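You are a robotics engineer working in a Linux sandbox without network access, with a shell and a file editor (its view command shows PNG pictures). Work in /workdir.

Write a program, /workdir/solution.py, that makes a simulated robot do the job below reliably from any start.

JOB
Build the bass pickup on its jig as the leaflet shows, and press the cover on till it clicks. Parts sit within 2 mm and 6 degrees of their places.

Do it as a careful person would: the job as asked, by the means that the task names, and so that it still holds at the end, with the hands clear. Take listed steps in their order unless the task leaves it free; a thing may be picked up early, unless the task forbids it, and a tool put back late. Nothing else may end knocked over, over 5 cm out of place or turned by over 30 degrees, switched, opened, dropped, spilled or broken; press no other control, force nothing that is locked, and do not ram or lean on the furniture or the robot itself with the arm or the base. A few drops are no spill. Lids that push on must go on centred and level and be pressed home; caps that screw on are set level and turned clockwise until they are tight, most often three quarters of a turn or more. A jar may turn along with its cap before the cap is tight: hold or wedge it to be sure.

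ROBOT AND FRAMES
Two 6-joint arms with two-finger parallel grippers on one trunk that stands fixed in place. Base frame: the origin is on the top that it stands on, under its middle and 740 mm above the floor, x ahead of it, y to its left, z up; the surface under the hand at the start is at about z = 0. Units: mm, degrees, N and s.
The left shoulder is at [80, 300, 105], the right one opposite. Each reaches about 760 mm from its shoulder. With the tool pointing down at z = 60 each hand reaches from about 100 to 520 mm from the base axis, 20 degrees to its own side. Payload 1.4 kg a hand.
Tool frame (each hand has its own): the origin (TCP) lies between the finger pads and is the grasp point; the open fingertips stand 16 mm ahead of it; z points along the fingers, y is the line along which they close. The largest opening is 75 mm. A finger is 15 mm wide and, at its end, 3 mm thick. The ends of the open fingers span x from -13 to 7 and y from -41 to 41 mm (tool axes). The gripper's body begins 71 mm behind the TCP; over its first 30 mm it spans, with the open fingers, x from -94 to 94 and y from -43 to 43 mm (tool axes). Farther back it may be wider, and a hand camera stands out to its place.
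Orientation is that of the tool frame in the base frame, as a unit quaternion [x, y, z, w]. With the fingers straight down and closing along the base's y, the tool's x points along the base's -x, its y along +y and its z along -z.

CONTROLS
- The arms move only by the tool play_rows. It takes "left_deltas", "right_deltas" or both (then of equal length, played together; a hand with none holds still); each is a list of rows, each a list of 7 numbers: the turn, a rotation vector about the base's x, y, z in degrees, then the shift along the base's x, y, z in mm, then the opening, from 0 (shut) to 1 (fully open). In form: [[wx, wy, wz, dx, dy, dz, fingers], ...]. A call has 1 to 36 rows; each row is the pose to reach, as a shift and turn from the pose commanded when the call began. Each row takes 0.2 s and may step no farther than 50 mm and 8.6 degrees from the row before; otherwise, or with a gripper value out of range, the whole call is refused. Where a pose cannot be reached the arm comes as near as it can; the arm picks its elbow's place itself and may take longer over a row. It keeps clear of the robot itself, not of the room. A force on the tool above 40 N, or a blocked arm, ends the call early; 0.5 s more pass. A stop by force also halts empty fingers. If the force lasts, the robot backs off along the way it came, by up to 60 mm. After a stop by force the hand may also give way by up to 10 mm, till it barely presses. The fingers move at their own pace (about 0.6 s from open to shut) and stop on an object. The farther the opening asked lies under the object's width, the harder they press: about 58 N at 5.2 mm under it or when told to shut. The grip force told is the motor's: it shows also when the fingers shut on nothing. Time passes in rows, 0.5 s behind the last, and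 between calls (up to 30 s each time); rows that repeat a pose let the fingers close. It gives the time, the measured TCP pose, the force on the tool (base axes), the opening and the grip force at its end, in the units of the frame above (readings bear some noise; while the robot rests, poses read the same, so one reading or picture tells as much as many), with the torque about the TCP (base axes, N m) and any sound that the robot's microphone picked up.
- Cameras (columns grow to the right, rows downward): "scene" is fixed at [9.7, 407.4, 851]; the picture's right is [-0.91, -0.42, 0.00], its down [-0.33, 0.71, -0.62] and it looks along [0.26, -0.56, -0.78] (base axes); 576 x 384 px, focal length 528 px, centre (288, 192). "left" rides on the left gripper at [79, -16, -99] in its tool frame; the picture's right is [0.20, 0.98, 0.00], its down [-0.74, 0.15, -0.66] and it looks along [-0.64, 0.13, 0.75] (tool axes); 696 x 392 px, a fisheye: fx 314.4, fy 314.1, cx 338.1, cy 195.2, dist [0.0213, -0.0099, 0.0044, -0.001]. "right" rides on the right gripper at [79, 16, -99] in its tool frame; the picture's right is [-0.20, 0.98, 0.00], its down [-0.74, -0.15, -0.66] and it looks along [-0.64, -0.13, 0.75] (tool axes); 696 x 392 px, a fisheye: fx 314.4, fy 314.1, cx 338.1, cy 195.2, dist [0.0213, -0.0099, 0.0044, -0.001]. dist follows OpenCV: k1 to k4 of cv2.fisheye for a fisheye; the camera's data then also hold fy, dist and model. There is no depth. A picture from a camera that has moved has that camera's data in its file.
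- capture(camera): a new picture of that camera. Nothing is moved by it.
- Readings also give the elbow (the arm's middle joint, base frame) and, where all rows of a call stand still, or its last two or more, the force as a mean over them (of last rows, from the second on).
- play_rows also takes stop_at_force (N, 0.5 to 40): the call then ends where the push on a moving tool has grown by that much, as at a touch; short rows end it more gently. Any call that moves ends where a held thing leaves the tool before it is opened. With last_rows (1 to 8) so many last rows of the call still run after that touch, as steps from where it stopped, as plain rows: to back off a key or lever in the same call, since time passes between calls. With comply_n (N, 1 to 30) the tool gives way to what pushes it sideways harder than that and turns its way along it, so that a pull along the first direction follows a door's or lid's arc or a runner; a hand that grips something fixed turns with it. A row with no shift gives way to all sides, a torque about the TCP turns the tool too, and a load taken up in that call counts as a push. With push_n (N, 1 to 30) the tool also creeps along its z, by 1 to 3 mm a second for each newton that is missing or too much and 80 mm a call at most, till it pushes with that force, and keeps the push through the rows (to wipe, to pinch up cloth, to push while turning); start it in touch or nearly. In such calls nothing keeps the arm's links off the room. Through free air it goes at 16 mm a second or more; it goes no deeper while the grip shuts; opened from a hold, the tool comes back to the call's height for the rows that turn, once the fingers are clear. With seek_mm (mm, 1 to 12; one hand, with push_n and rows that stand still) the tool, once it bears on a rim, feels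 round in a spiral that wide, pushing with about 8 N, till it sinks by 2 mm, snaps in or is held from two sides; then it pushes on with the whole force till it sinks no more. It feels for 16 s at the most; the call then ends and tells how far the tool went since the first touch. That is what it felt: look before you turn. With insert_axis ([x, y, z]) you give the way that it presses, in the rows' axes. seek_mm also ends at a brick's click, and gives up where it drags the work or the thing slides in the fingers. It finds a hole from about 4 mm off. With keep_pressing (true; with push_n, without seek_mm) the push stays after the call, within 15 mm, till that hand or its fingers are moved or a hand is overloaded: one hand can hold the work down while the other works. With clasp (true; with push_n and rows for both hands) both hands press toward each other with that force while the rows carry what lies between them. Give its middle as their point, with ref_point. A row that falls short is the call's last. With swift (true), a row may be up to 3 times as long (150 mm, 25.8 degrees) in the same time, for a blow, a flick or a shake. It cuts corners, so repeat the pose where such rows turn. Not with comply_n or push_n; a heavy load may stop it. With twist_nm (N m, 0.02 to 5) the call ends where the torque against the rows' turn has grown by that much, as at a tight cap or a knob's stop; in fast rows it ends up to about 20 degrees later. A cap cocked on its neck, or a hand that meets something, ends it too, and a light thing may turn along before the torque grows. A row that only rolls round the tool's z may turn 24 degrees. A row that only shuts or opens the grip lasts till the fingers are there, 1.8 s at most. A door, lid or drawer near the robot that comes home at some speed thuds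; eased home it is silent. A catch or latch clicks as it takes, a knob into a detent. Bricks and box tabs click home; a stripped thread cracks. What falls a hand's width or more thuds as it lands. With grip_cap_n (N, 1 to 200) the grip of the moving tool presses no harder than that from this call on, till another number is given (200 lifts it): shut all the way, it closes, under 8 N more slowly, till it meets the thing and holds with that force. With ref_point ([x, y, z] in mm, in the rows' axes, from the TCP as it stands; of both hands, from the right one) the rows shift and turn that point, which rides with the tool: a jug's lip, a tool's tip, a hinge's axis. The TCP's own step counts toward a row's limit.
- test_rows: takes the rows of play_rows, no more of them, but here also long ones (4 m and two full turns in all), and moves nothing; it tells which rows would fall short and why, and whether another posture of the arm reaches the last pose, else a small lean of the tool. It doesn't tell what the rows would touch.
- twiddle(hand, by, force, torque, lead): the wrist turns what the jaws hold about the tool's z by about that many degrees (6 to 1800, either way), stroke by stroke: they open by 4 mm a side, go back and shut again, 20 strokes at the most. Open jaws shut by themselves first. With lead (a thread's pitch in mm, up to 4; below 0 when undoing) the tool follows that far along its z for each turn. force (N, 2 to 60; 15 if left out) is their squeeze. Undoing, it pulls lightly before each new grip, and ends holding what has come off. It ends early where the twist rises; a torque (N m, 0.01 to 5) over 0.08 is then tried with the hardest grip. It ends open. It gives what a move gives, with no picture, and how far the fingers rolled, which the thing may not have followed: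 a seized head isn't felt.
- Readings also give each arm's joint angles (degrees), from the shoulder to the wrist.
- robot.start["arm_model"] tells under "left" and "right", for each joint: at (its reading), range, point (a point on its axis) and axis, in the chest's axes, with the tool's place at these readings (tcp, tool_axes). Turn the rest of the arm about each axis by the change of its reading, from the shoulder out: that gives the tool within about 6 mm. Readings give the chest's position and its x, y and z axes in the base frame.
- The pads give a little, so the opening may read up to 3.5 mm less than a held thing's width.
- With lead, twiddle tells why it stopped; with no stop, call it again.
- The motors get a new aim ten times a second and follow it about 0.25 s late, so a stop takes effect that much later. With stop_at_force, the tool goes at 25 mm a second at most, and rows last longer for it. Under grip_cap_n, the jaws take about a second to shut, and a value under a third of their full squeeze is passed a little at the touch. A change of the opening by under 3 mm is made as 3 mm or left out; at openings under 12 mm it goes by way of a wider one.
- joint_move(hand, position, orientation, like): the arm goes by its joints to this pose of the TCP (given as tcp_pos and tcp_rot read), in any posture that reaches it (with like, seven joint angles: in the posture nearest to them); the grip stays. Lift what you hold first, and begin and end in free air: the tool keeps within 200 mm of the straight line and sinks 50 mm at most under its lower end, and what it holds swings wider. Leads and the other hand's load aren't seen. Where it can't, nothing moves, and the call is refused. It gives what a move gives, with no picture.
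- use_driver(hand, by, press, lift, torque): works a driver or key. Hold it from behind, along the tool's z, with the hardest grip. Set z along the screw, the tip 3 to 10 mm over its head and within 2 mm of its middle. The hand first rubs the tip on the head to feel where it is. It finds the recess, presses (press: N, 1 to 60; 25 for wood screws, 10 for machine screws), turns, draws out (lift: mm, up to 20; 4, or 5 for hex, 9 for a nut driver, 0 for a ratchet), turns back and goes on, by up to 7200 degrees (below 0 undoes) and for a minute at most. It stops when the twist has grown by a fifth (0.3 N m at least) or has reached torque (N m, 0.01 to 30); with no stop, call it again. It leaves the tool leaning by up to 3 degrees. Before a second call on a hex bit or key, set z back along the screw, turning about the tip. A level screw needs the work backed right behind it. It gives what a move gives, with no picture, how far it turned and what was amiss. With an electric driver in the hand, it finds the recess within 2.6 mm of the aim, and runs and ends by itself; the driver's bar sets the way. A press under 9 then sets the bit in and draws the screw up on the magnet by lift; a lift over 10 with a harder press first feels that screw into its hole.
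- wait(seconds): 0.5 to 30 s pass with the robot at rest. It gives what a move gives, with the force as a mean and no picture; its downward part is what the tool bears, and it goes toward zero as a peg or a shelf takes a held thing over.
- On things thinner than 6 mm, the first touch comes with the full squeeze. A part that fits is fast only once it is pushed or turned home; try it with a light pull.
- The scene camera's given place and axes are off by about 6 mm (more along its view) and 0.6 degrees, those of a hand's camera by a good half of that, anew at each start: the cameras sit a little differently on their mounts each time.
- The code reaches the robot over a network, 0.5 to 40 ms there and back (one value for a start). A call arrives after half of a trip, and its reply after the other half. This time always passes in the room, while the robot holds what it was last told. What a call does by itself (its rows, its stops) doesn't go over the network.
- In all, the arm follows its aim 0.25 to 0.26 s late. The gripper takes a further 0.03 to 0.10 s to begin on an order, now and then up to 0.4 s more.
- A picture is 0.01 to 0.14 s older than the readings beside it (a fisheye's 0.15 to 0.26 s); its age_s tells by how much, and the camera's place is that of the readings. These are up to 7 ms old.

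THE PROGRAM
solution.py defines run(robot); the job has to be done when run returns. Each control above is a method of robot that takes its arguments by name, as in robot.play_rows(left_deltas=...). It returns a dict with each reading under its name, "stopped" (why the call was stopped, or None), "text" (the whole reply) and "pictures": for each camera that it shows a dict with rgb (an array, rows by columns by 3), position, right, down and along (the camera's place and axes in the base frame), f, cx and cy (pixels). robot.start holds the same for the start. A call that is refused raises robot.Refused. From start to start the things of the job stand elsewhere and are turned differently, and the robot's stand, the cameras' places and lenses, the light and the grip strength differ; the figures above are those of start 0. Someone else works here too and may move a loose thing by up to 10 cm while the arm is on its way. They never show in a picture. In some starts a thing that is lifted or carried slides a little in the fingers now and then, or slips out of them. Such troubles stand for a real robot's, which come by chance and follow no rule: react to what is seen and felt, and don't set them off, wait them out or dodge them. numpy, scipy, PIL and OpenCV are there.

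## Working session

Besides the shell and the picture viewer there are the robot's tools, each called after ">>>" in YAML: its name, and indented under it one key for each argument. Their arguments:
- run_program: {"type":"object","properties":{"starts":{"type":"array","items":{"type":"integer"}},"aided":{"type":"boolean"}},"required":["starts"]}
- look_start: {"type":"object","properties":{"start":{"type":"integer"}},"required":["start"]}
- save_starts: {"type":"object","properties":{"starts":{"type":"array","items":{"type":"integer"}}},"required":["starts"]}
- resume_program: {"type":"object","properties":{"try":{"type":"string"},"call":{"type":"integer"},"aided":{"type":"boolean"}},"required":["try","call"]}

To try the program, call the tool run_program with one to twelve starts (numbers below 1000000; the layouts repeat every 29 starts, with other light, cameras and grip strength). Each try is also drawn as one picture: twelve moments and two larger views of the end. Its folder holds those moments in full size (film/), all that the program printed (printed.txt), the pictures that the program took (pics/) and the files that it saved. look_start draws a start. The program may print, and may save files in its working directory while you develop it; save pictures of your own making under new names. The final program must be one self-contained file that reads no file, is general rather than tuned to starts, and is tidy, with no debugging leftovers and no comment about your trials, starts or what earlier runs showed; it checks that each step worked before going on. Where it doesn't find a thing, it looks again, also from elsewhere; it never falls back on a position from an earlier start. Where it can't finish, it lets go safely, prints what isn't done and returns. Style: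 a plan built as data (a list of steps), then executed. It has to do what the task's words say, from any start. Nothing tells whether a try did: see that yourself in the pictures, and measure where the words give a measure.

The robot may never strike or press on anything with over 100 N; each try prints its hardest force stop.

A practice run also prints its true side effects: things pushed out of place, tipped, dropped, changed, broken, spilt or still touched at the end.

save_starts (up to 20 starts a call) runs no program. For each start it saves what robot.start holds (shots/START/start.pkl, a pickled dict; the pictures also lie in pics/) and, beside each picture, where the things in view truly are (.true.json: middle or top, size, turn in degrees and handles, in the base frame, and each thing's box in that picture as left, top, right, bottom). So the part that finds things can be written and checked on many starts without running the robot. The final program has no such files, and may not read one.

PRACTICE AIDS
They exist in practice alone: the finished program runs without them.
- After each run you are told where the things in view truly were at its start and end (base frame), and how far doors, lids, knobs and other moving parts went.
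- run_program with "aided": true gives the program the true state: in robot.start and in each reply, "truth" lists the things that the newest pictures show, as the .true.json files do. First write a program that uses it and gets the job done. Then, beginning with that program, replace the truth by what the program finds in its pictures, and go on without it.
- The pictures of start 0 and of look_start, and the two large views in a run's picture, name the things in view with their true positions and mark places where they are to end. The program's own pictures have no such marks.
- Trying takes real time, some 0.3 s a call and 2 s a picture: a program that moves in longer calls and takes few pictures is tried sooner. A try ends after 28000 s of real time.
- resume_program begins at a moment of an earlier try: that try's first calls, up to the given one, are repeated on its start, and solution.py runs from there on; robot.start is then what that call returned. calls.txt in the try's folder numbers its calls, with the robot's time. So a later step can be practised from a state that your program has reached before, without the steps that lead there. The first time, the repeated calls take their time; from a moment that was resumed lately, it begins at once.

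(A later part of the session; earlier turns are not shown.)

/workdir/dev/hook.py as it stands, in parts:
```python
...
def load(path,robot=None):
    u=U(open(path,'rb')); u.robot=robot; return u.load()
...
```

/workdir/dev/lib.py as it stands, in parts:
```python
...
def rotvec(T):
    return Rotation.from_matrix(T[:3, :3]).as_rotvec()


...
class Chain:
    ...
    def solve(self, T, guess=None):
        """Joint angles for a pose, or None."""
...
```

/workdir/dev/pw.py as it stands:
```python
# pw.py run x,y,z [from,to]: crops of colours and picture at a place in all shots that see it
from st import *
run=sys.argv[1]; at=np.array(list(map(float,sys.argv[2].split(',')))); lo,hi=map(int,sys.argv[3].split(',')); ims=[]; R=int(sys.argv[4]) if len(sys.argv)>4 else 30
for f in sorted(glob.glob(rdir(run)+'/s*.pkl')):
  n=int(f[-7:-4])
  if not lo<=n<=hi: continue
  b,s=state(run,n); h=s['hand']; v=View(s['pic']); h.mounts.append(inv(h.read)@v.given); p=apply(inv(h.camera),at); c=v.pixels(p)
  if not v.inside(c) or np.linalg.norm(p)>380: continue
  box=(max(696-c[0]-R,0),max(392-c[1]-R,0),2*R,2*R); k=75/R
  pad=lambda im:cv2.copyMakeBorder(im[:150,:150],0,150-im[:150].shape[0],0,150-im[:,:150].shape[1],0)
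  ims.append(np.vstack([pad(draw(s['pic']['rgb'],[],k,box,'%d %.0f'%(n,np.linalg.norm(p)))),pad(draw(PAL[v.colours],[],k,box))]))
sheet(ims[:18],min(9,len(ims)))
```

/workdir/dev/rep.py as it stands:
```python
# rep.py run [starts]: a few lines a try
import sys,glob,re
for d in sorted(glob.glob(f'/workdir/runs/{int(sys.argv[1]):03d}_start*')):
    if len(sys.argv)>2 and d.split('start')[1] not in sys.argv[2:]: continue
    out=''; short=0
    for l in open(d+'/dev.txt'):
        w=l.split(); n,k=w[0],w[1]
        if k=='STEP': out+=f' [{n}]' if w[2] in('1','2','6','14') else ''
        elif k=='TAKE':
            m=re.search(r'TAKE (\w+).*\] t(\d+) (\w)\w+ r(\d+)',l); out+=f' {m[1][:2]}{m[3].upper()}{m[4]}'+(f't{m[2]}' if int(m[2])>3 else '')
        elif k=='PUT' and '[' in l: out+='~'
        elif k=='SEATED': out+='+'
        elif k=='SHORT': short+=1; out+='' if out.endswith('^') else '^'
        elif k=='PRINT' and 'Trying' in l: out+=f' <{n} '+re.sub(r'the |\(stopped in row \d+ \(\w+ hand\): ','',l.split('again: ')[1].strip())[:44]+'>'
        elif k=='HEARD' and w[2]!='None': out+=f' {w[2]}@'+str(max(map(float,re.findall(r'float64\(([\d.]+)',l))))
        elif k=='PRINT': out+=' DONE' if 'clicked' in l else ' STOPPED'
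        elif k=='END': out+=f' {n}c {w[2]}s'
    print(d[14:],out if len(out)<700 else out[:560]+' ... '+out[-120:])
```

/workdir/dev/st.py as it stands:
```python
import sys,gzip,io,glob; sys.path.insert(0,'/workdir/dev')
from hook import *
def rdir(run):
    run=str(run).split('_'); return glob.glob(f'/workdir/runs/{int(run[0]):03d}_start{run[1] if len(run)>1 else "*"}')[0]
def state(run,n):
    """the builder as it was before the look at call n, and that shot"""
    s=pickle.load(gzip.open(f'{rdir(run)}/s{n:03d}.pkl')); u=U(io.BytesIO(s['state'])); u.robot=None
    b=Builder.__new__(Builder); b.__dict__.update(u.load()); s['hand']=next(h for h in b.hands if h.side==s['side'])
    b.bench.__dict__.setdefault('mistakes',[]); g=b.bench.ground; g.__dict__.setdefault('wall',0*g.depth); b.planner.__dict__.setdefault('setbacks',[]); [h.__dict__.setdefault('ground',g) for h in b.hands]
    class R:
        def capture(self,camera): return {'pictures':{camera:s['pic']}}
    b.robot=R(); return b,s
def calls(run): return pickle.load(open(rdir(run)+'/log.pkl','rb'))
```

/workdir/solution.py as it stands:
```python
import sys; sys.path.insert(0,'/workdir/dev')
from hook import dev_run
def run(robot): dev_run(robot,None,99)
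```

>>> run_program:
  starts: [17,20,0,3,4,5,7,9,10,12]
  aided: true

```text
start 17: the program ran to its end; ended at 687 s after 611 calls; force stops 0; side effects: none; picture: runs/019_start17/film.png
truly, at the start (base frame, mm): brass base plate middle [312.0, 389.0, 9.0], turned -101.0 degrees; alnico bar middle [234.0, 397.0, 8.0], turned -87.0 degrees; wound coil middle [156.0, 100.0, 6.0], turned 15.0 degrees; wound coil middle [306.0, 45.0, 6.0], turned -21.0 degrees; pole piece middle [128.0, 268.0, 11.0], turned 163.0 degrees; pole piece middle [392.0, -6.0, 11.0], turned 178.0 degrees; pole piece middle [301.0, -19.0, 11.0], turned 160.0 degrees; pole piece middle [131.0, 159.0, 11.0], turned -38.0 degrees; pole piece middle [391.0, 101.0, 11.0], turned 90.0 degrees; pole piece middle [237.0, 293.0, 5.0], turned -177.0 degrees; pole piece middle [26.0, 104.0, 11.0], turned -57.0 degrees; pole piece middle [116.0, 28.0, 11.0], turned 71.0 degrees; pickup cover middle [329.0, 227.0, 11.0], turned 26.0 degrees; bridge leaflet middle [542.0, -330.0, 133.0], turned -90.0 degrees; bridge bar middle [338.0, -195.0, 5.0], turned -90.0 degrees; pickup leaflet middle [542.0, 200.0, 133.0], turned -90.0 degrees
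truly, at the end (base frame, mm): brass base plate middle [228.0, 200.0, 29.0], turned -90.0 degrees; wound coil middle [213.0, 201.0, 35.0], turned 90.0 degrees; wound coil middle [243.0, 200.0, 35.0], turned -90.0 degrees; pole piece middle [213.0, 191.0, 34.0], turned 147.0 degrees; pole piece middle [243.0, 210.0, 34.0], turned -140.0 degrees; pole piece middle [243.0, 172.0, 34.0], turned -174.0 degrees; pole piece middle [213.0, 172.0, 34.0], turned -39.0 degrees; pole piece middle [213.0, 229.0, 34.0], turned 122.0 degrees; pole piece middle [243.0, 229.0, 34.0], turned 63.0 degrees; pole piece middle [243.0, 191.0, 34.0], turned -40.0 degrees; pole piece middle [213.0, 210.0, 34.0], turned 128.0 degrees; pickup cover middle [228.0, 200.0, 33.0], turned -90.0 degrees; red bass body middle [283.0, -474.0, 32.0], turned -90.0 degrees; brass saddle middle [218.0, -195.0, 8.0], turned -94.0 degrees; bridge bar middle [338.0, -195.0, 5.0], turned -90.0 degrees; brass saddle middle [158.0, -135.0, 8.0], turned -99.0 degrees
40 Trying again: the base plate isn't where it was.
235 Trying again: the left arm stopped (stopped in row 14 (left hand): the arm was blocked (arm near the robot's b
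611 The pickup is built and its cover has clicked.

start 20: the program ran to its end; ended at 684 s after 600 calls; force stops 0; side effects: none; picture: runs/019_start20/film.png
truly, at the start (base frame, mm): brass base plate middle [245.0, 461.0, 26.0], turned -82.0 degrees; alnico bar middle [308.0, 435.0, 18.0], turned -90.0 degrees; wound coil middle [461.0, 287.0, 6.0], turned -75.0 degrees; wound coil middle [377.0, 14.0, 6.0], turned -32.0 degrees; pole piece middle [371.0, 350.0, 11.0], turned 130.0 degrees; pole piece middle [275.0, 150.0, 11.0], turned 148.0 degrees; pole piece middle [198.0, 357.0, 11.0], turned 109.0 degrees; pole piece middle [125.0, 122.0, 11.0], turned -80.0 degrees; pole piece middle [160.0, 305.0, 11.0], turned 37.0 degrees; pole piece middle [75.0, 61.0, 11.0], turned -5.0 degrees; pole piece middle [266.0, 321.0, 20.0], turned -144.0 degrees; pole piece middle [121.0, 203.0, 11.0], turned -29.0 degrees; pickup cover middle [358.0, 151.0, 11.0], turned 43.0 degrees; red bass body middle [333.0, -424.0, 32.0], turned -90.0 degrees; bridge leaflet middle [592.0, -280.0, 133.0], turned -90.0 degrees; bridge bar middle [388.0, -145.0, 5.0], turned -90.0 degrees
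truly, at the end (base frame, mm): brass base plate middle [278.0, 250.0, 29.0], turned -90.0 degrees; wound coil middle [263.0, 250.0, 35.0], turned -90.0 degrees; wound coil middle [293.0, 250.0, 35.0], turned -90.0 degrees; pole piece middle [293.0, 222.0, 34.0], turned 108.0 degrees; pole piece middle [263.0, 222.0, 34.0], turned 163.0 degrees; pole piece middle [263.0, 279.0, 34.0], turned 46.0 degrees; pole piece middle [293.0, 260.0, 34.0], turned -15.0 degrees; pole piece middle [263.0, 260.0, 34.0], turned -48.0 degrees; pole piece middle [293.0, 279.0, 34.0], turned 42.0 degrees; pole piece middle [263.0, 241.0, 34.0], turned -154.0 degrees; pole piece middle [293.0, 241.0, 34.0], turned -39.0 degrees; pickup cover middle [278.0, 250.0, 33.0], turned -90.0 degrees; red bass body middle [333.0, -424.0, 32.0], turned -90.0 degrees; bridge bar middle [388.0, -145.0, 5.0], turned -90.0 degrees; brass saddle middle [208.0, -85.0, 8.0], turned -99.0 degrees; brass saddle middle [268.0, -85.0, 8.0], turned -79.0 degrees
600 The pickup is built and its cover has clicked.

start 0: the program ran to its end; ended at 749 s after 655 calls; force stops 0; side effects: none; picture: runs/019_start0/film.png
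truly, at the start (base frame, mm): brass base plate middle [246.0, 12.0, 15.0], turned -169.0 degrees; alnico bar middle [358.0, 151.0, 18.0], turned -91.0 degrees; wound coil middle [107.0, -56.0, 6.0], turned -55.0 degrees; wound coil middle [172.0, -227.0, 6.0], turned 179.0 degrees; pole piece middle [346.0, -345.0, 11.0], turned -29.0 degrees; pole piece middle [490.0, -22.0, 11.0], turned 120.0 degrees; pole piece middle [292.0, -137.0, 11.0], turned 124.0 degrees; pole piece middle [405.0, -265.0, 11.0], turned 37.0 degrees; pole piece middle [448.0, -141.0, 11.0], turned 33.0 degrees; pole piece middle [475.0, 72.0, 11.0], turned -123.0 degrees; pole piece middle [394.0, -106.0, 11.0], turned 8.0 degrees; pole piece middle [360.0, -68.0, 20.0], turned 128.0 degrees; pickup cover middle [483.0, 166.0, 11.0], turned -74.0 degrees; knurled post nut middle [398.0, -385.0, 5.0], turned 90.0 degrees; knurled post nut middle [458.0, -385.0, 5.0], turned 90.0 degrees; brass saddle middle [318.0, -385.0, 8.0], turned -79.0 degrees
truly, at the end (base frame, mm): brass base plate middle [328.0, -50.0, 29.0], turned -90.0 degrees; alnico bar middle [328.0, -50.0, 26.0], turned -90.0 degrees; wound coil middle [313.0, -50.0, 35.0], turned -90.0 degrees; wound coil middle [342.0, -50.0, 35.0], turned -90.0 degrees; pole piece middle [343.0, -21.0, 34.0], turned 51.0 degrees; pickup cover middle [483.0, 166.0, 11.0], turned -74.0 degrees; brass saddle middle [258.0, -445.0, 8.0], turned -84.0 degrees; brass saddle middle [258.0, -385.0, 8.0], turned -99.0 degrees; brass saddle middle [318.0, -445.0, 8.0], turned -94.0 degrees; brass saddle middle [318.0, -385.0, 8.0], turned -79.0 degrees; knurled post nut middle [398.0, -385.0, 5.0], turned 90.0 degrees; bridge bar middle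 [438.0, -445.0, 5.0], turned -90.0 degrees; knurled post nut middle [458.0, -385.0, 5.0], turned 90.0 degrees; red bass body middle [383.0, -724.0, 32.0], turned -90.0 degrees
430 Trying again: something is in the way of the left hand.
563 Trying again: something is in the way of the left hand.
571 Trying again: something is in the way of the left hand.
579 Trying again: something is in the way of the left hand.
587 Trying again: something is in the way of the left hand.
595 Trying again: something is in the way of the left hand.
603 Trying again: something is in the way of the left hand.
611 Trying again: something is in the way of the left hand.
619 Trying again: something is in the way of the left hand.
627 Trying again: something is in the way of the left hand.
635 Trying again: something is in the way of the left hand.
643 Trying again: something is in the way of the left hand.
651 Trying again: something is in the way of the left hand.
655 Stopped, as it didn't work in several attempts. Not done: set the cover on; press the cover till it clicks; ta

start 3: the program ran to its end; ended at 658 s after 581 calls; force stops 0; side effects: none; picture: runs/019_start3/film.png
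truly, at the start (base frame, mm): brass base plate middle [215.0, 24.0, 9.0], turned 99.0 degrees; alnico bar middle [358.0, 235.0, 18.0], turned -90.0 degrees; wound coil middle [164.0, -171.0, 6.0], turned 55.0 degrees; wound coil middle [382.0, -147.0, 6.0], turned 113.0 degrees; pole piece middle [428.0, -49.0, 11.0], turned -61.0 degrees; pole piece middle [469.0, -196.0, 11.0], turned -49.0 degrees; pole piece middle [230.0, 141.0, 11.0], turned 121.0 degrees; pole piece middle [360.0, 155.0, 11.0], turned 42.0 degrees; pole piece middle [514.0, -95.0, 11.0], turned 54.0 degrees; pole piece middle [401.0, 22.0, 11.0], turned -26.0 degrees; pole piece middle [107.0, -17.0, 11.0], turned 74.0 degrees; pole piece middle [440.0, -109.0, 11.0], turned -63.0 degrees; pickup cover middle [459.0, 111.0, 11.0], turned 70.0 degrees; knurled post nut middle [398.0, -285.0, 5.0], turned 90.0 degrees; knurled post nut middle [458.0, -285.0, 5.0], turned 90.0 degrees; bridge bar middle [438.0, -345.0, 5.0], turned -90.0 degrees
truly, at the end (base frame, mm): brass base plate middle [328.0, 50.0, 29.0], turned 90.0 degrees; wound coil middle [343.0, 50.0, 35.0], turned 90.0 degrees; wound coil middle [313.0, 50.0, 35.0], turned 90.0 degrees; pole piece middle [312.0, 78.0, 34.0], turned -102.0 degrees; pole piece middle [343.0, 79.0, 34.0], turned -11.0 degrees; pole piece middle [313.0, 59.0, 34.0], turned 112.0 degrees; pole piece middle [313.0, 40.0, 34.0], turned 17.0 degrees; pole piece middle [343.0, 40.0, 34.0], turned 8.0 degrees; pole piece middle [313.0, 21.0, 34.0], turned -76.0 degrees; pole piece middle [343.0, 59.0, 34.0], turned -31.0 degrees; pole piece middle [343.0, 21.0, 34.0], turned -39.0 degrees; pickup cover middle [328.0, 50.0, 33.0], turned 90.0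 degrees; brass saddle middle [258.0, -345.0, 8.0], turned -84.0 degrees; brass saddle middle [318.0, -345.0, 8.0], turned -94.0 degrees; brass saddle middle [258.0, -285.0, 8.0], turned -99.0 degrees; brass saddle middle [318.0, -285.0, 8.0], turned -79.0 degrees
581 The pickup is built and its cover has clicked.

start 4: the program ran to its end; ended at 726 s after 623 calls; force stops 0; side effects: none; picture: runs/019_start4/film.png
truly, at the start (base frame, mm): brass base plate middle [435.0, 204.0, 9.0], turned -35.0 degrees; alnico bar middle [358.0, 135.0, 18.0], turned -90.0 degrees; wound coil middle [180.0, -7.0, 6.0], turned 143.0 degrees; wound coil middle [148.0, -92.0, 6.0], turned -21.0 degrees; pole piece middle [300.0, -2.0, 20.0], turned -44.0 degrees; pole piece middle [374.0, -253.0, 11.0], turned -55.0 degrees; pole piece middle [555.0, -262.0, 11.0], turned 10.0 degrees; pole piece middle [479.0, -1.0, 11.0], turned -131.0 degrees; pole piece middle [397.0, -78.0, 11.0], turned -46.0 degrees; pole piece middle [435.0, -175.0, 11.0], turned -7.0 degrees; pole piece middle [225.0, -281.0, 11.0], turned 83.0 degrees; pole piece middle [481.0, -272.0, 11.0], turned 97.0 degrees; pickup cover middle [455.0, 77.0, 11.0], turned 160.0 degrees; knurled post nut middle [398.0, -385.0, 5.0], turned 90.0 degrees; knurled post nut middle [458.0, -385.0, 5.0], turned 90.0 degrees; brass saddle middle [318.0, -385.0, 8.0], turned -79.0 degrees
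truly, at the end (base frame, mm): brass base plate middle [328.0, -50.0, 29.0], turned -90.0 degrees; wound coil middle [313.0, -49.0, 35.0], turned 90.0 degrees; wound coil middle [343.0, -50.0, 35.0], turned 90.0 degrees; pole piece middle [313.0, -78.0, 34.0], turned -54.0 degrees; pole piece middle [343.0, -21.0, 34.0], turned -21.0 degrees; pole piece middle [343.0, -78.0, 34.0], turned 0.0 degrees; pole piece middle [313.0, -40.0, 34.0], turned -124.0 degrees; pole piece middle [313.0, -59.0, 34.0], turned -38.0 degrees; pole piece middle [313.0, -21.0, 34.0], turned 27.0 degrees; pole piece middle [343.0, -40.0, 34.0], turned 130.0 degrees; pole piece middle [343.0, -59.0, 34.0], turned 125.0 degrees; pickup cover middle [328.0, -50.0, 33.0], turned 90.0 degrees; brass saddle middle [258.0, -445.0, 8.0], turned -84.0 degrees; brass saddle middle [258.0, -385.0, 8.0], turned -99.0 degrees; brass saddle middle [318.0, -445.0, 8.0], turned -94.0 degrees; brass saddle middle [318.0, -385.0, 8.0], turned -79.0 degrees
192 Trying again: the coil can't be set down as it is held.
623 The pickup is built and its cover has clicked.

start 5: the program ran to its end; ended at 752 s after 665 calls; force stops 0; side effects: none; picture: runs/019_start5/film.png
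truly, at the start (base frame, mm): brass base plate middle [191.0, -44.0, 9.0], turned -74.0 degrees; alnico bar middle [358.0, 235.0, 18.0], turned -90.0 degrees; wound coil middle [90.0, -47.0, 6.0], turned 90.0 degrees; wound coil middle [441.0, -128.0, 6.0], turned 59.0 degrees; pole piece middle [497.0, 165.0, 11.0], turned -129.0 degrees; pole piece middle [242.0, 146.0, 11.0], turned -58.0 degrees; pole piece middle [399.0, 112.0, 11.0], turned -57.0 degrees; pole piece middle [415.0, 215.0, 11.0], turned -88.0 degrees; pole piece middle [302.0, -8.0, 20.0], turned 162.0 degrees; pole piece middle [297.0, 30.0, 20.0], turned 80.0 degrees; pole piece middle [115.0, -167.0, 11.0], turned 133.0 degrees; pole piece middle [318.0, -247.0, 11.0], turned -61.0 degrees; pickup cover middle [434.0, 6.0, 11.0], turned 117.0 degrees; knurled post nut middle [398.0, -285.0, 5.0], turned 90.0 degrees; knurled post nut middle [458.0, -285.0, 5.0], turned 90.0 degrees; bridge bar middle [438.0, -345.0, 5.0], turned -90.0 degrees
truly, at the end (base frame, mm): brass base plate middle [328.0, 50.0, 29.0], turned -90.0 degrees; alnico bar middle [328.0, 49.0, 26.0], turned -90.0 degrees; wound coil middle [343.0, 50.0, 35.0], turned 90.0 degrees; wound coil middle [313.0, 50.0, 35.0], turned 90.0 degrees; pole piece middle [343.0, 40.0, 34.0], turned -95.0 degrees; pole piece middle [312.0, 78.0, 34.0], turned -78.0 degrees; pole piece middle [313.0, 59.0, 34.0], turned -64.0 degrees; pole piece middle [343.0, 21.0, 34.0], turned -123.0 degrees; pole piece middle [313.0, 21.0, 34.0], turned -178.0 degrees; pole piece middle [313.0, 40.0, 34.0], turned 68.0 degrees; pole piece middle [343.0, 59.0, 34.0], turned -83.0 degrees; pickup cover middle [328.0, 50.0, 33.0], turned 90.0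 degrees; brass saddle middle [258.0, -345.0, 8.0], turned -84.0 degrees; brass saddle middle [318.0, -345.0, 8.0], turned -94.0 degrees; brass saddle middle [258.0, -285.0, 8.0], turned -99.0 degrees; brass saddle middle [318.0, -285.0, 8.0], turned -79.0 degrees
665 The pickup is built and its cover has clicked.

start 7: the program ran to its end; ended at 684 s after 596 calls; force stops 0; side effects: none; picture: runs/019_start7/film.png
truly, at the start (base frame, mm): brass base plate middle [218.0, 79.0, 19.0], turned -31.0 degrees; alnico bar middle [334.0, 46.0, 8.0], turned -82.0 degrees; wound coil middle [419.0, -305.0, 6.0], turned 13.0 degrees; wound coil middle [172.0, -98.0, 6.0], turned -32.0 degrees; pole piece middle [213.0, -225.0, 11.0], turned -97.0 degrees; pole piece middle [417.0, -35.0, 11.0], turned 1.0 degrees; pole piece middle [466.0, -103.0, 11.0], turned -36.0 degrees; pole piece middle [256.0, -121.0, 11.0], turned -178.0 degrees; pole piece middle [302.0, -161.0, 20.0], turned -69.0 degrees; pole piece middle [254.0, -175.0, 11.0], turned -72.0 degrees; pole piece middle [335.0, -455.0, 11.0], turned 170.0 degrees; pole piece middle [437.0, -162.0, 11.0], turned 155.0 degrees; pickup cover middle [406.0, 141.0, 11.0], turned 102.0 degrees; knurled post nut middle [398.0, -485.0, 5.0], turned 90.0 degrees; knurled post nut middle [458.0, -485.0, 5.0], turned 90.0 degrees; brass saddle middle [318.0, -485.0, 8.0], turned -79.0 degrees
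truly, at the end (base frame, mm): brass base plate middle [328.0, -150.0, 29.0], turned -90.0 degrees; pole piece middle [313.0, -179.0, 34.0], turned -94.0 degrees; pole piece middle [343.0, -140.0, 34.0], turned -1.0 degrees; pole piece middle [343.0, -160.0, 34.0], turned -79.0 degrees; pole piece middle [313.0, -122.0, 34.0], turned 167.0 degrees; pole piece middle [313.0, -160.0, 34.0], turned -75.0 degrees; pole piece middle [313.0, -141.0, 34.0], turned -64.0 degrees; pole piece middle [343.0, -121.0, 34.0], turned -141.0 degrees; pole piece middle [343.0, -179.0, 34.0], turned 158.0 degrees; pickup cover middle [328.0, -150.0, 33.0], turned 90.0 degrees; brass saddle middle [258.0, -485.0, 8.0], turned -99.0 degrees; brass saddle middle [258.0, -545.0, 8.0], turned -84.0 degrees; brass saddle middle [318.0, -485.0, 8.0], turned -79.0 degrees; brass saddle middle [318.0, -545.0, 8.0], turned -94.0 degrees; knurled post nut middle [398.0, -485.0, 5.0], turned 90.0 degrees; bridge bar middle [438.0, -545.0, 5.0], turned -90.0 degrees
596 The pickup is built and its cover has clicked.

start 9: the program ran to its end; ended at 718 s after 643 calls; force stops 0; side effects: none; picture: runs/019_start9/film.png
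truly, at the start (base frame, mm): brass base plate middle [408.0, 40.0, 21.0], turned 148.0 degrees; alnico bar middle [332.0, 249.0, 8.0], turned -84.0 degrees; wound coil middle [425.0, 26.0, 6.0], turned -35.0 degrees; wound coil middle [401.0, -94.0, 6.0], turned 172.0 degrees; pole piece middle [464.0, -246.0, 11.0], turned -170.0 degrees; pole piece middle [300.0, 56.0, 20.0], turned 79.0 degrees; pole piece middle [300.0, 111.0, 20.0], turned 11.0 degrees; pole piece middle [217.0, -119.0, 11.0], turned 178.0 degrees; pole piece middle [127.0, -186.0, 11.0], turned -152.0 degrees; pole piece middle [349.0, -168.0, 11.0], turned 44.0 degrees; pole piece middle [476.0, -135.0, 11.0], turned 180.0 degrees; pole piece middle [148.0, -2.0, 11.0], turned -105.0 degrees; pickup cover middle [458.0, 220.0, 11.0], turned 23.0 degrees; knurled post nut middle [398.0, -285.0, 5.0], turned 90.0 degrees; knurled post nut middle [458.0, -285.0, 5.0], turned 90.0 degrees; bridge bar middle [438.0, -345.0, 5.0], turned -90.0 degrees
truly, at the end (base frame, mm): brass base plate middle [328.0, 50.0, 29.0], turned 90.0 degrees; wound coil middle [313.0, 50.0, 35.0], turned -90.0 degrees; pole piece middle [343.0, 40.0, 34.0], turned -163.0 degrees; pole piece middle [313.0, 21.0, 34.0], turned 78.0 degrees; pole piece middle [313.0, 41.0, 34.0], turned 14.0 degrees; pole piece middle [313.0, 79.0, 34.0], turned 140.0 degrees; pole piece middle [343.0, 22.0, 34.0], turned -114.0 degrees; pole piece middle [343.0, 78.0, 34.0], turned -1.0 degrees; pole piece middle [343.0, 59.0, 34.0], turned -156.0 degrees; pole piece middle [313.0, 60.0, 34.0], turned -129.0 degrees; pickup cover middle [328.0, 50.0, 33.0], turned -90.0 degrees; brass saddle middle [258.0, -345.0, 8.0],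 turned -84.0 degrees; brass saddle middle [258.0, -285.0, 8.0], turned -99.0 degrees; brass saddle middle [318.0, -345.0, 8.0], turned -94.0 degrees; brass saddle middle [318.0, -285.0, 8.0], turned -79.0 degrees; red bass body middle [383.0, -624.0, 32.0], turned -90.0 degrees
643 The pickup is built and its cover has clicked.

start 10: the program ran to its end; ended at 745 s after 632 calls; force stops 0; side effects: none; picture: runs/019_start10/film.png
truly, at the start (base frame, mm): brass base plate middle [223.0, 195.0, 12.0], turned -131.0 degrees; alnico bar middle [358.0, 135.0, 18.0], turned -90.0 degrees; wound coil middle [239.0, -46.0, 6.0], turned -177.0 degrees; wound coil middle [451.0, -115.0, 6.0], turned -9.0 degrees; pole piece middle [239.0, 62.0, 11.0], turned 153.0 degrees; pole piece middle [216.0, 9.0, 11.0], turned 42.0 degrees; pole piece middle [454.0, -160.0, 11.0], turned -80.0 degrees; pole piece middle [413.0, -38.0, 11.0], turned 139.0 degrees; pole piece middle [457.0, -219.0, 11.0], turned -15.0 degrees; pole piece middle [302.0, -106.0, 20.0], turned -132.0 degrees; pole piece middle [191.0, -126.0, 11.0], turned -25.0 degrees; pole piece middle [331.0, -230.0, 11.0], turned -167.0 degrees; pickup cover middle [447.0, 122.0, 11.0], turned 58.0 degrees; knurled post nut middle [398.0, -385.0, 5.0], turned 90.0 degrees; knurled post nut middle [458.0, -385.0, 5.0], turned 90.0 degrees; brass saddle middle [318.0, -385.0, 8.0], turned -79.0 degrees
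truly, at the end (base frame, mm): brass base plate middle [328.0, -50.0, 29.0], turned 90.0 degrees; wound coil middle [343.0, -50.0, 35.0], turned -90.0 degrees; wound coil middle [312.0, -50.0, 35.0], turned 90.0 degrees; pole piece middle [343.0, -21.0, 34.0], turned -170.0 degrees; pole piece middle [343.0, -40.0, 34.0], turned -21.0 degrees; pole piece middle [313.0, -40.0, 34.0], turned -60.0 degrees; pole piece middle [343.0, -78.0, 34.0], turned 133.0 degrees; pole piece middle [312.0, -78.0, 34.0], turned 7.0 degrees; pole piece middle [343.0, -59.0, 34.0], turned -154.0 degrees; pole piece middle [313.0, -21.0, 34.0], turned -22.0 degrees; pole piece middle [313.0, -59.0, 34.0], turned -146.0 degrees; pickup cover middle [328.0, -50.0, 33.0], turned -90.0 degrees; brass saddle middle [258.0, -445.0, 8.0], turned -84.0 degrees; brass saddle middle [258.0, -385.0, 8.0], turned -99.0 degrees; brass saddle middle [318.0, -445.0, 8.0], turned -94.0 degrees; brass saddle middle [318.0, -385.0, 8.0], turned -79.0 degrees
570 Trying again: the left arm stopped (stopped in row 11 (left hand): the held thing left the tool; the commanded
632 The pickup is built and its cover has clicked.

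start 12: the program ran to its end; ended at 428 s after 213 calls; force stops 0; side effects: none; picture: runs/019_start12/film.png
truly, at the start (base frame, mm): brass base plate middle [249.0, 471.0, 21.0], turned -111.0 degrees; alnico bar middle [358.0, 485.0, 18.0], turned -90.0 degrees; wound coil middle [468.0, 226.0, 6.0], turned -9.0 degrees; wound coil middle [422.0, 328.0, 6.0], turned 114.0 degrees; pole piece middle [214.0, 368.0, 11.0], turned 118.0 degrees; pole piece middle [234.0, 239.0, 11.0], turned -2.0 degrees; pole piece middle [334.0, 406.0, 11.0], turned -11.0 degrees; pole piece middle [427.0, 406.0, 11.0], turned -95.0 degrees; pole piece middle [238.0, 274.0, 11.0], turned 174.0 degrees; pole piece middle [544.0, 67.0, 11.0], turned -88.0 degrees; pole piece middle [459.0, 169.0, 11.0], turned -78.0 degrees; pickup cover middle [441.0, 508.0, 11.0], turned -94.0 degrees; red bass body middle [383.0, -374.0, 32.0], turned -90.0 degrees; bridge bar middle [438.0, -95.0, 5.0], turned -90.0 degrees; pickup leaflet middle [642.0, 315.0, 133.0], turned -90.0 degrees; brass saddle middle [318.0, -95.0, 8.0], turned -94.0 degrees
truly, at the end (base frame, mm): brass base plate middle [249.0, 471.0, 21.0], turned -111.0 degrees; alnico bar middle [358.0, 485.0, 18.0], turned -90.0 degrees; wound coil middle [468.0, 226.0, 6.0], turned -9.0 degrees; wound coil middle [422.0, 328.0, 6.0], turned 114.0 degrees; pole piece middle [214.0, 368.0, 11.0], turned 118.0 degrees; pole piece middle [234.0, 239.0, 11.0], turned -2.0 degrees; pole piece middle [334.0, 406.0, 11.0], turned -11.0 degrees; pole piece middle [427.0, 406.0, 11.0], turned -95.0 degrees; pole piece middle [238.0, 274.0, 11.0], turned 174.0 degrees; pole piece middle [544.0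, 67.0, 11.0], turned -88.0 degrees; pole piece middle [459.0, 169.0, 11.0], turned -78.0 degrees; pickup cover middle [441.0, 508.0, 11.0], turned -94.0 degrees; red bass body middle [383.0, -374.0, 32.0], turned -90.0 degrees; brass saddle middle [258.0, -95.0, 8.0], turned -84.0 degrees; brass saddle middle [258.0, -35.0, 8.0], turned -99.0 degrees
213 Stopped, as no base plate is to be seen. Not done: set the base plate on the jig's pins; lay the bar between t
```

```bash
cd /workdir; python3 dev/rep.py 19 | grep -o -E '^019_start[0-9]+|snap@[0-9.]+' | tr '\n' ' '; grep -E 'TAKE|PUT|PRINT|RECOV|SHORT|TEST|look|lower|SEAT' runs/019_start0/dev.txt | awk '$1>418 && $1<434 || $1>552 && $1<572' | cut -c1-130; cd dev; python3 - <<'E'
from st import *
L=calls('19_0')
for i in list(range(422,431))+list(range(558,564)):
    n,kw,r=L[i-1]
    if n=='play_rows': print(i,r.get('left_tcp_pos'),r.get('left_ft_force'),np.round(kw['left_deltas'][-1],1).tolist() if 'left_deltas' in kw else '')
E
python3 pw.py 19_12 249,471,21 1,110 85
```

```text
019_start0 019_start10 snap@9.4 019_start12 019_start17 snap@15.3 019_start20 snap@14.2 019_start3 snap@18.0 019_start4 snap@17.9 019_start5 snap@14.7 019_start7 snap@11.0 019_start9 snap@14.2 420   look r 0.3s ji88 st95 ba100 co100 co98
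420   SEATED True 0.84 [-0.  -0.1 -0.2  0.1 -0.  -0. ] [([342.0, -22.0, 34.0], 50.0, 0)]
423 TAKE pole piece [465.  72.  11.] t0 left r465 grip [ 0.  0. 30.] [  0.   0. -68.] 22.5
425   look l 0.4s po82 ji73 ba71 co97 ra0? co100
430 PRINT Trying again: something is in the way of the left hand.
430 RECOVER
433   look l 0.8s po89 co91
553   lower [0 0] 0.2,0.7,22.1/1 -0.6,0.3,21.9/3 -0.2,-0.5,20.8/3 -0.5,-0.3,18.9/2 -0.3,-0.4,17.7/3 0.0,0.0,14.9/2 0.1,0.6,11.0/1 
557   look r 0.4s ji84 st98 ba98 co95 co99
557   SEATED True 0.84 [-0.   0.1  0.3 -0.1 -0.1 -0. ] [([342.0, -78.0, 34.0], 32.0, 0)]
560 TAKE cover [476. 164.  12.] t0 left r438 grip [ 5. -0. 25.] [ 31.  -0. 177.] 68.4
562   look l 0.4s ji87 st86 ba58 co98 co98 co95
563 PRINT Trying again: something is in the way of the left hand.
563 RECOVER
566   look l 0.5s co96
568 TAKE cover [472. 166.  11.] t0 left r433 grip [ 0.  2. 27.] [  0.  11. 180.] 68.4
570   look l 0.6s ji91 st85 ba86 co100 co98 co100
571 PRINT Trying again: something is in the way of the left hand.
571 RECOVER
424 [471.6, 63.2, 70.9] [0.0, 0.7, 0.3] [4.7, -3.4, -119.2, 281.8, -399.8, -53.9, 0.6]
426 [477.3, 59.5, 49.9] [9.6, -6.7, 1.9] [2.2, 2.9, -5.4, 2.1, -3.6, -21.4, 0.3]
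427 [478.9, 54.4, 45.9] [-3.9, 2.6, -1.2] [0.9, 1.0, -0.9, -2.9, -0.5, -3.5, 0.3]
428 [481.4, 52.9, 44.5] [-3.5, 2.2, -2.5] [0.9, 1.1, -0.3, -3.9, 3.7, -0.1, 0.3]
429 [482.9, 54.0, 43.8] [-6.4, 4.4, -3.2] [0.9, 1.5, 0.3, -6.1, 5.0, 1.1, 0.3]
430 [485.6, 52.6, 43.6] [2.7, -1.0, 0.9] [-3.6, -5.3, -0.0, 22.5, -14.5, -1.0, 0.3]
558 [174.9, 482.2, 117.7] [-0.7, -1.4, -0.1] 
561 [473.1, 186.7, 68.1] [0.7, 0.0, 1.8] [-0.3, -21.7, -123.0, 296.9, -298.4, -52.6, 1.0]
563 [457.2, 206.2, 58.1] [1.6, -1.4, -0.1] [0.1, -0.2, 0.4, -13.0, 21.7, -4.3, 0.9]
```

View /workdir/tmp/a.png

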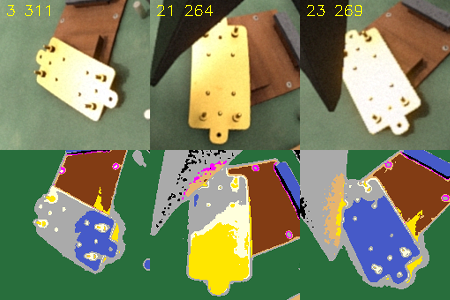

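```bash
cd /workdir/dev; python3 - <<'E'
from st import *
L=calls('19_0'); start=pickle.load(open('/workdir/shots/0/start.pkl','rb'))
aim=np.array(start['left_tcp_pos'])
for i,(n,kw,r) in enumerate(L,1):
    if n=='play_rows' and 'left_deltas' in kw:
        aim=aim+kw['left_deltas'][-1][3:6]
        if 395<i<436 or i in(558,561): print(i,len(kw['left_deltas']),(aim-r['left_tcp_pos']).round(1),r['left_joint angles'],[k+str(r[k])[:80] for k in r if k.split('_')[0] not in('left','right','text','time','stopped') and 'chest' not in k],r['time'])
E
```

```text
424 28 [-0.5  0.6 -2.1] [33.1, 50.4, 0.0, 44.1, 76.6, 90.2, -35.3] ["left joints allow a turn about the tool's z of[80.0, -160.0]"] 485.5
426 4 [-4.   0.7 -2.5] [33.2, 56.1, 0.0, 38.4, 79.2, 89.6, -40.4] ["left joints allow a turn about the tool's z of[70.0, -160.0]"] 487.2
427 2 [-8.6  5.4 -2. ] [33.7, 57.3, 0.0, 37.2, 79.1, 89.8, -40.6] ["left joints allow a turn about the tool's z of[70.0, -30.0]"] 488.1
428 2 [-15.   10.6  -0.8] [33.7, 57.8, 0.0, 36.4, 79.0, 89.9, -41.4] ["left joints allow a turn about the tool's z of[70.0, -20.0]"] 489.0
429 2 [-22.5  14.5   1. ] [33.5, 58.1, 0.0, 36.2, 78.9, 89.8, -41.4] ["left joints allow a turn about the tool's z of[70.0, -10.0]"] 489.9
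430 2 [-2.7  1.4  0.2] [33.5, 58.3, 0.0, 35.8, 78.5, 90.0, -41.4] ["left joints allow a turn about the tool's z of[70.0, -160.0]"] 490.8
432 10 [-21.8  12.5  -1.8] [29.6, 53.1, 0.0, 33.9, 78.5, 89.8, 0.7] ["left joints allow a turn about the tool's z of[120.0, -120.0]"] 493.6
561 28 [-1.1 -2.7 -3. ] [13.4, 26.0, 0.0, 85.2, 53.3, 72.6, -57.4] ["left joints allow a turn about the tool's z of[60.0, -180.0]"] 642.0
```

```bash
cd /workdir/dev; python3 - <<'E'
from st import *
L=calls('19_0'); start=pickle.load(open('/workdir/shots/0/start.pkl','rb'))
aim=np.array(start['left_tcp_pos'])
for i,(n,kw,r) in enumerate(L,1):
    if n=='play_rows' and 'left_deltas' in kw:
        aim=aim+kw['left_deltas'][-1][3:6]
        if 432<=i<565 or 380<i<424: print(i,len(kw['left_deltas']),(aim-r['left_tcp_pos']).round(1),r['left_joint angles'][3],'S' if 'reach' in r['text'] else '',end=' | ')
print(); print(L[428][2]['text'][:520])
for n in (425,433,562):
    b,s=state('19_0',n); h=b.hands[0]; print(n,(h.aim-h.read)[:3,3].round(1),(rotvec(h.aim@inv(h.read))/DEG).round(1),(h.q/DEG).round(1), (h.chain.solve(h.aim,h.q)/DEG).round(1))
E
grep SHORT ../runs/019_start0/dev.txt | cut -c1-150
```

```text
432 10 [-21.8  12.5  -1.8] 33.9  | 436 11 [-1.   0.7  0.2] 47.4  | 438 4 [ 0.7 -1.4  2.9] 52.6  | 439 2 [-0.2 -1.2  2.3] 52.6  | 440 2 [-0.1 -1.  -0.1] 53.3  | 441 2 [ 0.4 -1.   0.5] 54.0  | 442 3 [ 0.3 -0.7 -1. ] 55.4  | 443 2 [ 0.2 -0.1 -1.6] 55.9  | 444 2 [ 0.5  0.  -1.7] 56.1  | 445 2 [ 1.2  0.1 -0.9] 56.1  | 447 3 [-0.1 -0.3 -1. ] 56.0  | 448 5 [-0.8 -0.2 -1.6] 50.1  | 451 12 [ 0.2 -1.5  0.9] 47.5  | 453 4 [ 0.  -1.3  2.4] 50.5  | 454 3 [-1.2 -0.1 -1.4] 45.3  | 455 3 [-0.7  0.  -1.6] 42.7  | 456 3 [-2.7  2.2 -1.3] 41.3  | 458 3 [-5.3  6.6 -1.8] 40.0  | 459 3 [-5.3  6.7 -2.1] 41.0  | 460 2 [-5.9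  7.9 -2.5] 41.0  | 461 2 [-6.3  8.1 -2.7] 41.3  | 462 2 [-6.7  8.7 -3.1] 41.2  | 463 2 [-7.9 10.9 -3.7] 40.7  | 464 3 [-8.1 11.1 -3.5] 41.1  | 465 2 [-9.  12.3 -4.3] 41.0  | 466 2 [-9.4 13.3 -4.5] 41.0  | 467 2 [-11.4  15.   -5. ] 40.7  | 468 2 [-11.9  15.8  -5.4] 40.9  | 469 2 [-11.3  17.2  -6.3] 41.2  | 470 2 [-12.5  17.   -6.1] 41.2  | 471 2 [-14.2  19.4  -6.5] 40.7  | 472 2 [-13.3  19.3  -7. ] 41.2  | 473 2 [-12.8  16.    1.6] 42.0  | 474 4 [-11.9  17.   -1.5] 42.0  | 475 4 [-11.9  16.7  -2.4] 43.6  | 476 4 [-12.   16.7  -5.6] 44.0  | 477 4 [-11.8  16.7  -8.9] 44.6  | 478 4 [-11.9  16.9 -12.3] 45.5  | 479 2 [-11.7  16.6  -6.6] 45.5  | 480 3 [-14.1  18.9  -7.3] 45.3 S | 481 4 [0.2 1.  2.8] 64.6  | 483 31 [-0.1  0.3 -0. ] 112.9  | 561 28 [-1.1 -2.7 -3. ] 85.2  | 563 2 [ 1.8 -0.6  2.7] 91.8  | 
time: 489.9
left_tcp_pos: [482.9, 54.0, 43.8]
left_tcp_rot: [0.607, 0.792, 0.003, 0.059]
left_ft_force: [-6.4, 4.4, -3.2]
left_torque: [-0.38, -0.61, 0.02]
left_grip_width: 23.3
left_gripper_force: 0.0
left_joint angles: [33.5, 58.1, 0.0, 36.2, 78.9, 89.8, -41.4]
left_elbow: [262.9, 164.8, 245.0]
right_tcp_pos: [181.4, -441.9, 121.4]
right_tcp_rot: [0.422, 0.907, -0.012, 0.004]
right_ft_force: [1.3, -0.5, -0.1]
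right_torque: [-0.01, -0.04, -0.04]
right_grip_width: 74.9
right_gripper_force: 0.1
right_joint angles: [
425 [-0.5  0.6 -2.1] [ 0.1  0.3 -0.3] [ 33.   50.6  43.8  76.8  90.2 -35.3] [ 33.   50.6  44.3  76.6  90.1 -35.6]
433 [-21.8  12.5  -1.8] [2.7 5.3 0.3] [29.6 53.1 33.9 78.4 89.8  0.6] [29.5 53.  34.4 84.  89.6  0.9]
562 [ 13.  -21.7   4.3] [-0.1  0.2 -0.4] [ 13.4  26.1  85.1  53.4  72.7 -57.4] [ 15.8  30.2  78.   55.9  73.1 -55.3]
480   SHORT row 1 (row 1: the arm can't take that pose from this posture; short by 0.0 mm and 7.0 degr
```

```bash
cd /workdir && wc -l src/*.py && cat build.sh && cat src/60_hand.py
```

```text
  123 src/10_geometry.py
  204 src/20_shapes.py
  185 src/30_pictures.py
  189 src/40_filter.py
  380 src/50_bench.py
  162 src/60_hand.py
  508 src/70_builder.py
 1751 total
#!/bin/bash
# build.sh final | build.sh [checkpoint|-] [stop]: joins the sources; the development build runs them through dev/hook.py
cd /workdir; cat src/[0-9]*.py > dev/lib.py
if [ "$1" = final ]; then cp dev/lib.py solution.py; else
ck=None; [ -n "$1" ] && [ "$1" != - ] && ck="'/workdir/runs/$1.pkl'"
printf "import sys; sys.path.insert(0,'/workdir/dev')\nfrom hook import dev_run\ndef run(robot): dev_run(robot,$ck,${2:-99})\n" > solution.py; fi
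python3 -c "import sys; sys.path.insert(0,'dev'); import hook"


# ---------------------------------------------------------------- moving an arm

class Mishap(Exception):
    """Something went wrong that another attempt may put right."""


class Failure(Exception):
    """The job can't go on."""


def between(A, B, share):
    return pose(A[:3, :3] @ rot(share * rotvec(inv(A) @ B)), A[:3, 3] + share * (B[:3, 3] - A[:3, 3]))


def turned(T, turn, about):
    """T turned by a rotation vector of the base frame about a point."""
    return pose(rot(turn), about) @ pose(p=-np.asarray(about)) @ T


class Hand(ArmModel):
    """Moves an arm to true poses. Its aim is the pose last commanded, which the soft joints only come near."""

    def __init__(self, robot, side, bench, hands):
        super().__init__(robot.start, side, bench.known)
        self.robot, self.ground, self.hands = robot, bench.ground, hands
        self.aim, self.opening = self.read, OPEN
        self.calibrations, self.parked, self.sounds = 0, True, []

    @property
    def lag(self):
        """How far the tool is over its aim."""
        return (self.read - self.aim)[2, 3]

    def row(self, aim):
        return np.r_[rotvec(aim @ inv(self.aim)) / DEG, (aim - self.aim)[:3, 3], self.opening / OPEN].tolist()

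    def send(self, control, rows, **options):
        try:
            return control(**{self.side + "_deltas": rows}, **options)
        except self.robot.Refused as refusal:
            raise Mishap(f"a move was refused ({refusal})") from refusal

    def play(self, aims, **options):
        """Plays a row for each aim till one falls short. Gives the number of those that were reached."""
        reached = 0
        while aims:
            rows = list(itertools.takewhile(lambda row: np.linalg.norm(row[:3]) < 150, map(self.row, aims[:36])))
            reply = self.send(self.robot.play_rows, rows, **options)
            for hand in self.hands:
                hand.note(reply)
            self.aim, aims = aims[len(rows) - 1], aims[len(rows):]
            if reply.get("heard"):
                self.sounds.append(str(reply["heard"]))
            if reply["stopped"]:
                self.aim = self.read
                raise Mishap(f"the {self.side} arm stopped ({reply['stopped']})")
            short = re.search(r"out of reach.*?row (\d+)", reply["text"])
            if short:
                self.aim = self.read
                return reached + int(short[1]) - 1
            reached += len(rows)
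        return reached

    def follow(self, aims, pace=30, **options):
        """Goes through the aims in straight lines, at most pace mm a row, and leaves out those that it can't reach."""
        while aims:
            rows, ends = [self.aim], []
            for T in aims:
                start, twist = rows[-1], twist_of(inv(rows[-1]) @ T)
                n = int(max(np.linalg.norm(twist[3:]) / pace, np.linalg.norm(twist[:3]) / DEG / 8)) + 1
                rows += [between(start, T, (i + 1) / n) for i in range(n)]
                ends.append(len(rows) - 1)
            reached = self.play(rows[1:] + rows[-1:], **options)
            aims = aims[np.searchsorted(ends, reached, "right") + 1:]

    def go(self, *poses, **options):
        self.follow([self.reading_for(T)[0] for T in poses], **options)

    def grip(self, opening, **options):
        self.opening = opening
        self.play([self.aim] * 3, **options)

    def wiggle(self, radius):
        angles = np.linspace(0, 4 * np.pi, 17)
        self.play([flat(*radius * np.sin(a / 4) ** .5 * np.array([np.cos(a), np.sin(a)])) @ self.aim for a in angles])

    def nudge(self, T, gain=1.):
        """The aim, shifted and turned by what the tool lacks to the pose T."""
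        goal = self.reading_for(T, self.q)[0]
        return pose(rot(gain * rotvec(goal @ inv(self.read))) @ self.aim[:3, :3],
                    self.aim[:3, 3] + gain * (goal - self.read)[:3, 3])

    def miss(self, T, span=50):
        """How far the fingertips, or points within span of them, are from where they would be at T."""
        error = twist_of(pose(p=-TIP) @ inv(T) @ self.tool @ pose(p=TIP))
        return np.linalg.norm(error * (span, span, span, 1, 1, 1))

    def settle(self, T, tolerance=1., tries=6, **options):
        for _ in range(tries):
            if self.miss(T) < tolerance:
                return True
            aim = self.nudge(T, .85)
            if np.linalg.norm((aim - self.reading_for(T, self.q)[0])[:3, 3]) > 20:
                self.follow([self.read])
                raise Mishap(f"something is in the way of the {self.side} hand")
            self.follow([aim], **options)
        return self.miss(T) < tolerance

    def distance(self, point):
        return np.linalg.norm((point - self.chain.foot)[:2])

    def twist(self, T):
        """How far the wrist is turned from straight at T, in degrees."""
        return (heading(T @ DOWN) - self.chain.bearing(T[:3, 3]) + 180) % 360 - 180

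    def reaches(self, T):
        return self.chain.allows(self.reading_for(T)[1])

    def within_reach(self, T):
        """T, with the fingers leaning outward and the wrist turned back as far as the arm needs to get there."""
        axis, back = rot(UP * self.chain.bearing(T[:3, 3]) * DEG) @ (0, -1, 0), -UP * np.sign(self.twist(T))
        changes = sorted(itertools.product(range(0, 49, 4), (0, 6, 15, 30)), key=lambda c: c[0] + 2 * c[1])
        tip = apply(T, TIP)
        poses = (turned(turned(T, back * turn * DEG, tip), axis * lean * DEG, tip) for lean, turn in changes)
        return next(filter(self.reaches, poses), T)

    def route(self, A, B):
        """Poses on a line from A to B that bends round the arm's foot and walls, with the wrist turning as it can."""
        def wrist(T):
            return rotvec(flat(yaw=-self.chain.bearing(T[:3, 3])) @ T @ DOWN)
        foot = self.chain.foot[:2]
        radii = [np.linalg.norm(T[:2, 3] - foot) for T in (A, B)]
        bearings = [self.chain.bearing(T[:3, 3]) for T in (A, B)]
        n = int(max(np.linalg.norm((B - A)[:3, 3]) / 28, abs(bearings[1] - bearings[0]) / 7)) + 2
        poses = []
        for share in np.arange(1, n) / n:
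            p = A[:3, 3] + share * (B - A)[:3, 3]
            p[:2] = foot + unit(p[:2] - foot) * max(np.linalg.norm(p[:2] - foot), min(*radii, 200))
            R = rot(UP * self.chain.bearing(p) * DEG) @ rot(wrist(A) + share * (wrist(B) - wrist(A))) @ DOWN[:3, :3]
            T = self.within_reach(pose(R, p))
            shifted = (flat(-back) @ T for back in range(0, 90, 10))
            poses.append(next((S for S in shifted if self.ground.wall_room(apply(S, hand_points(OPEN))) > 4), T))
        return poses + [B]

    def way(self, T, height):
        """Up to the height, if the tool is lower, across and down to T."""
        A, B = (self.within_reach(raised(P, max(height - P[2, 3], 0))) for P in (self.tool, T))
        return [A, *self.route(A, B), T]

    def gets_to(self, T):
        """Asks the robot whether the arm, which has to keep clear of the robot itself, can go to T and a little lower."""
        poses = self.way(T, T[2, 3] + 30)[::-3][::-1] + [raised(T, -3)]
        reply = self.send(self.robot.test_rows, [self.row(self.reading_for(P)[0]) for P in poses])
        short = re.search(r"fall short: row [^(]*?(\d+) \(", reply["text"])
        return not short or int(short[1]) < len(poses) - 1

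    def travel(self, T, height):
        self.go(*self.way(T, height), pace=32)
        if self.miss(T) > 35:
            raise Mishap(f"the {self.side} arm doesn't get there")
```

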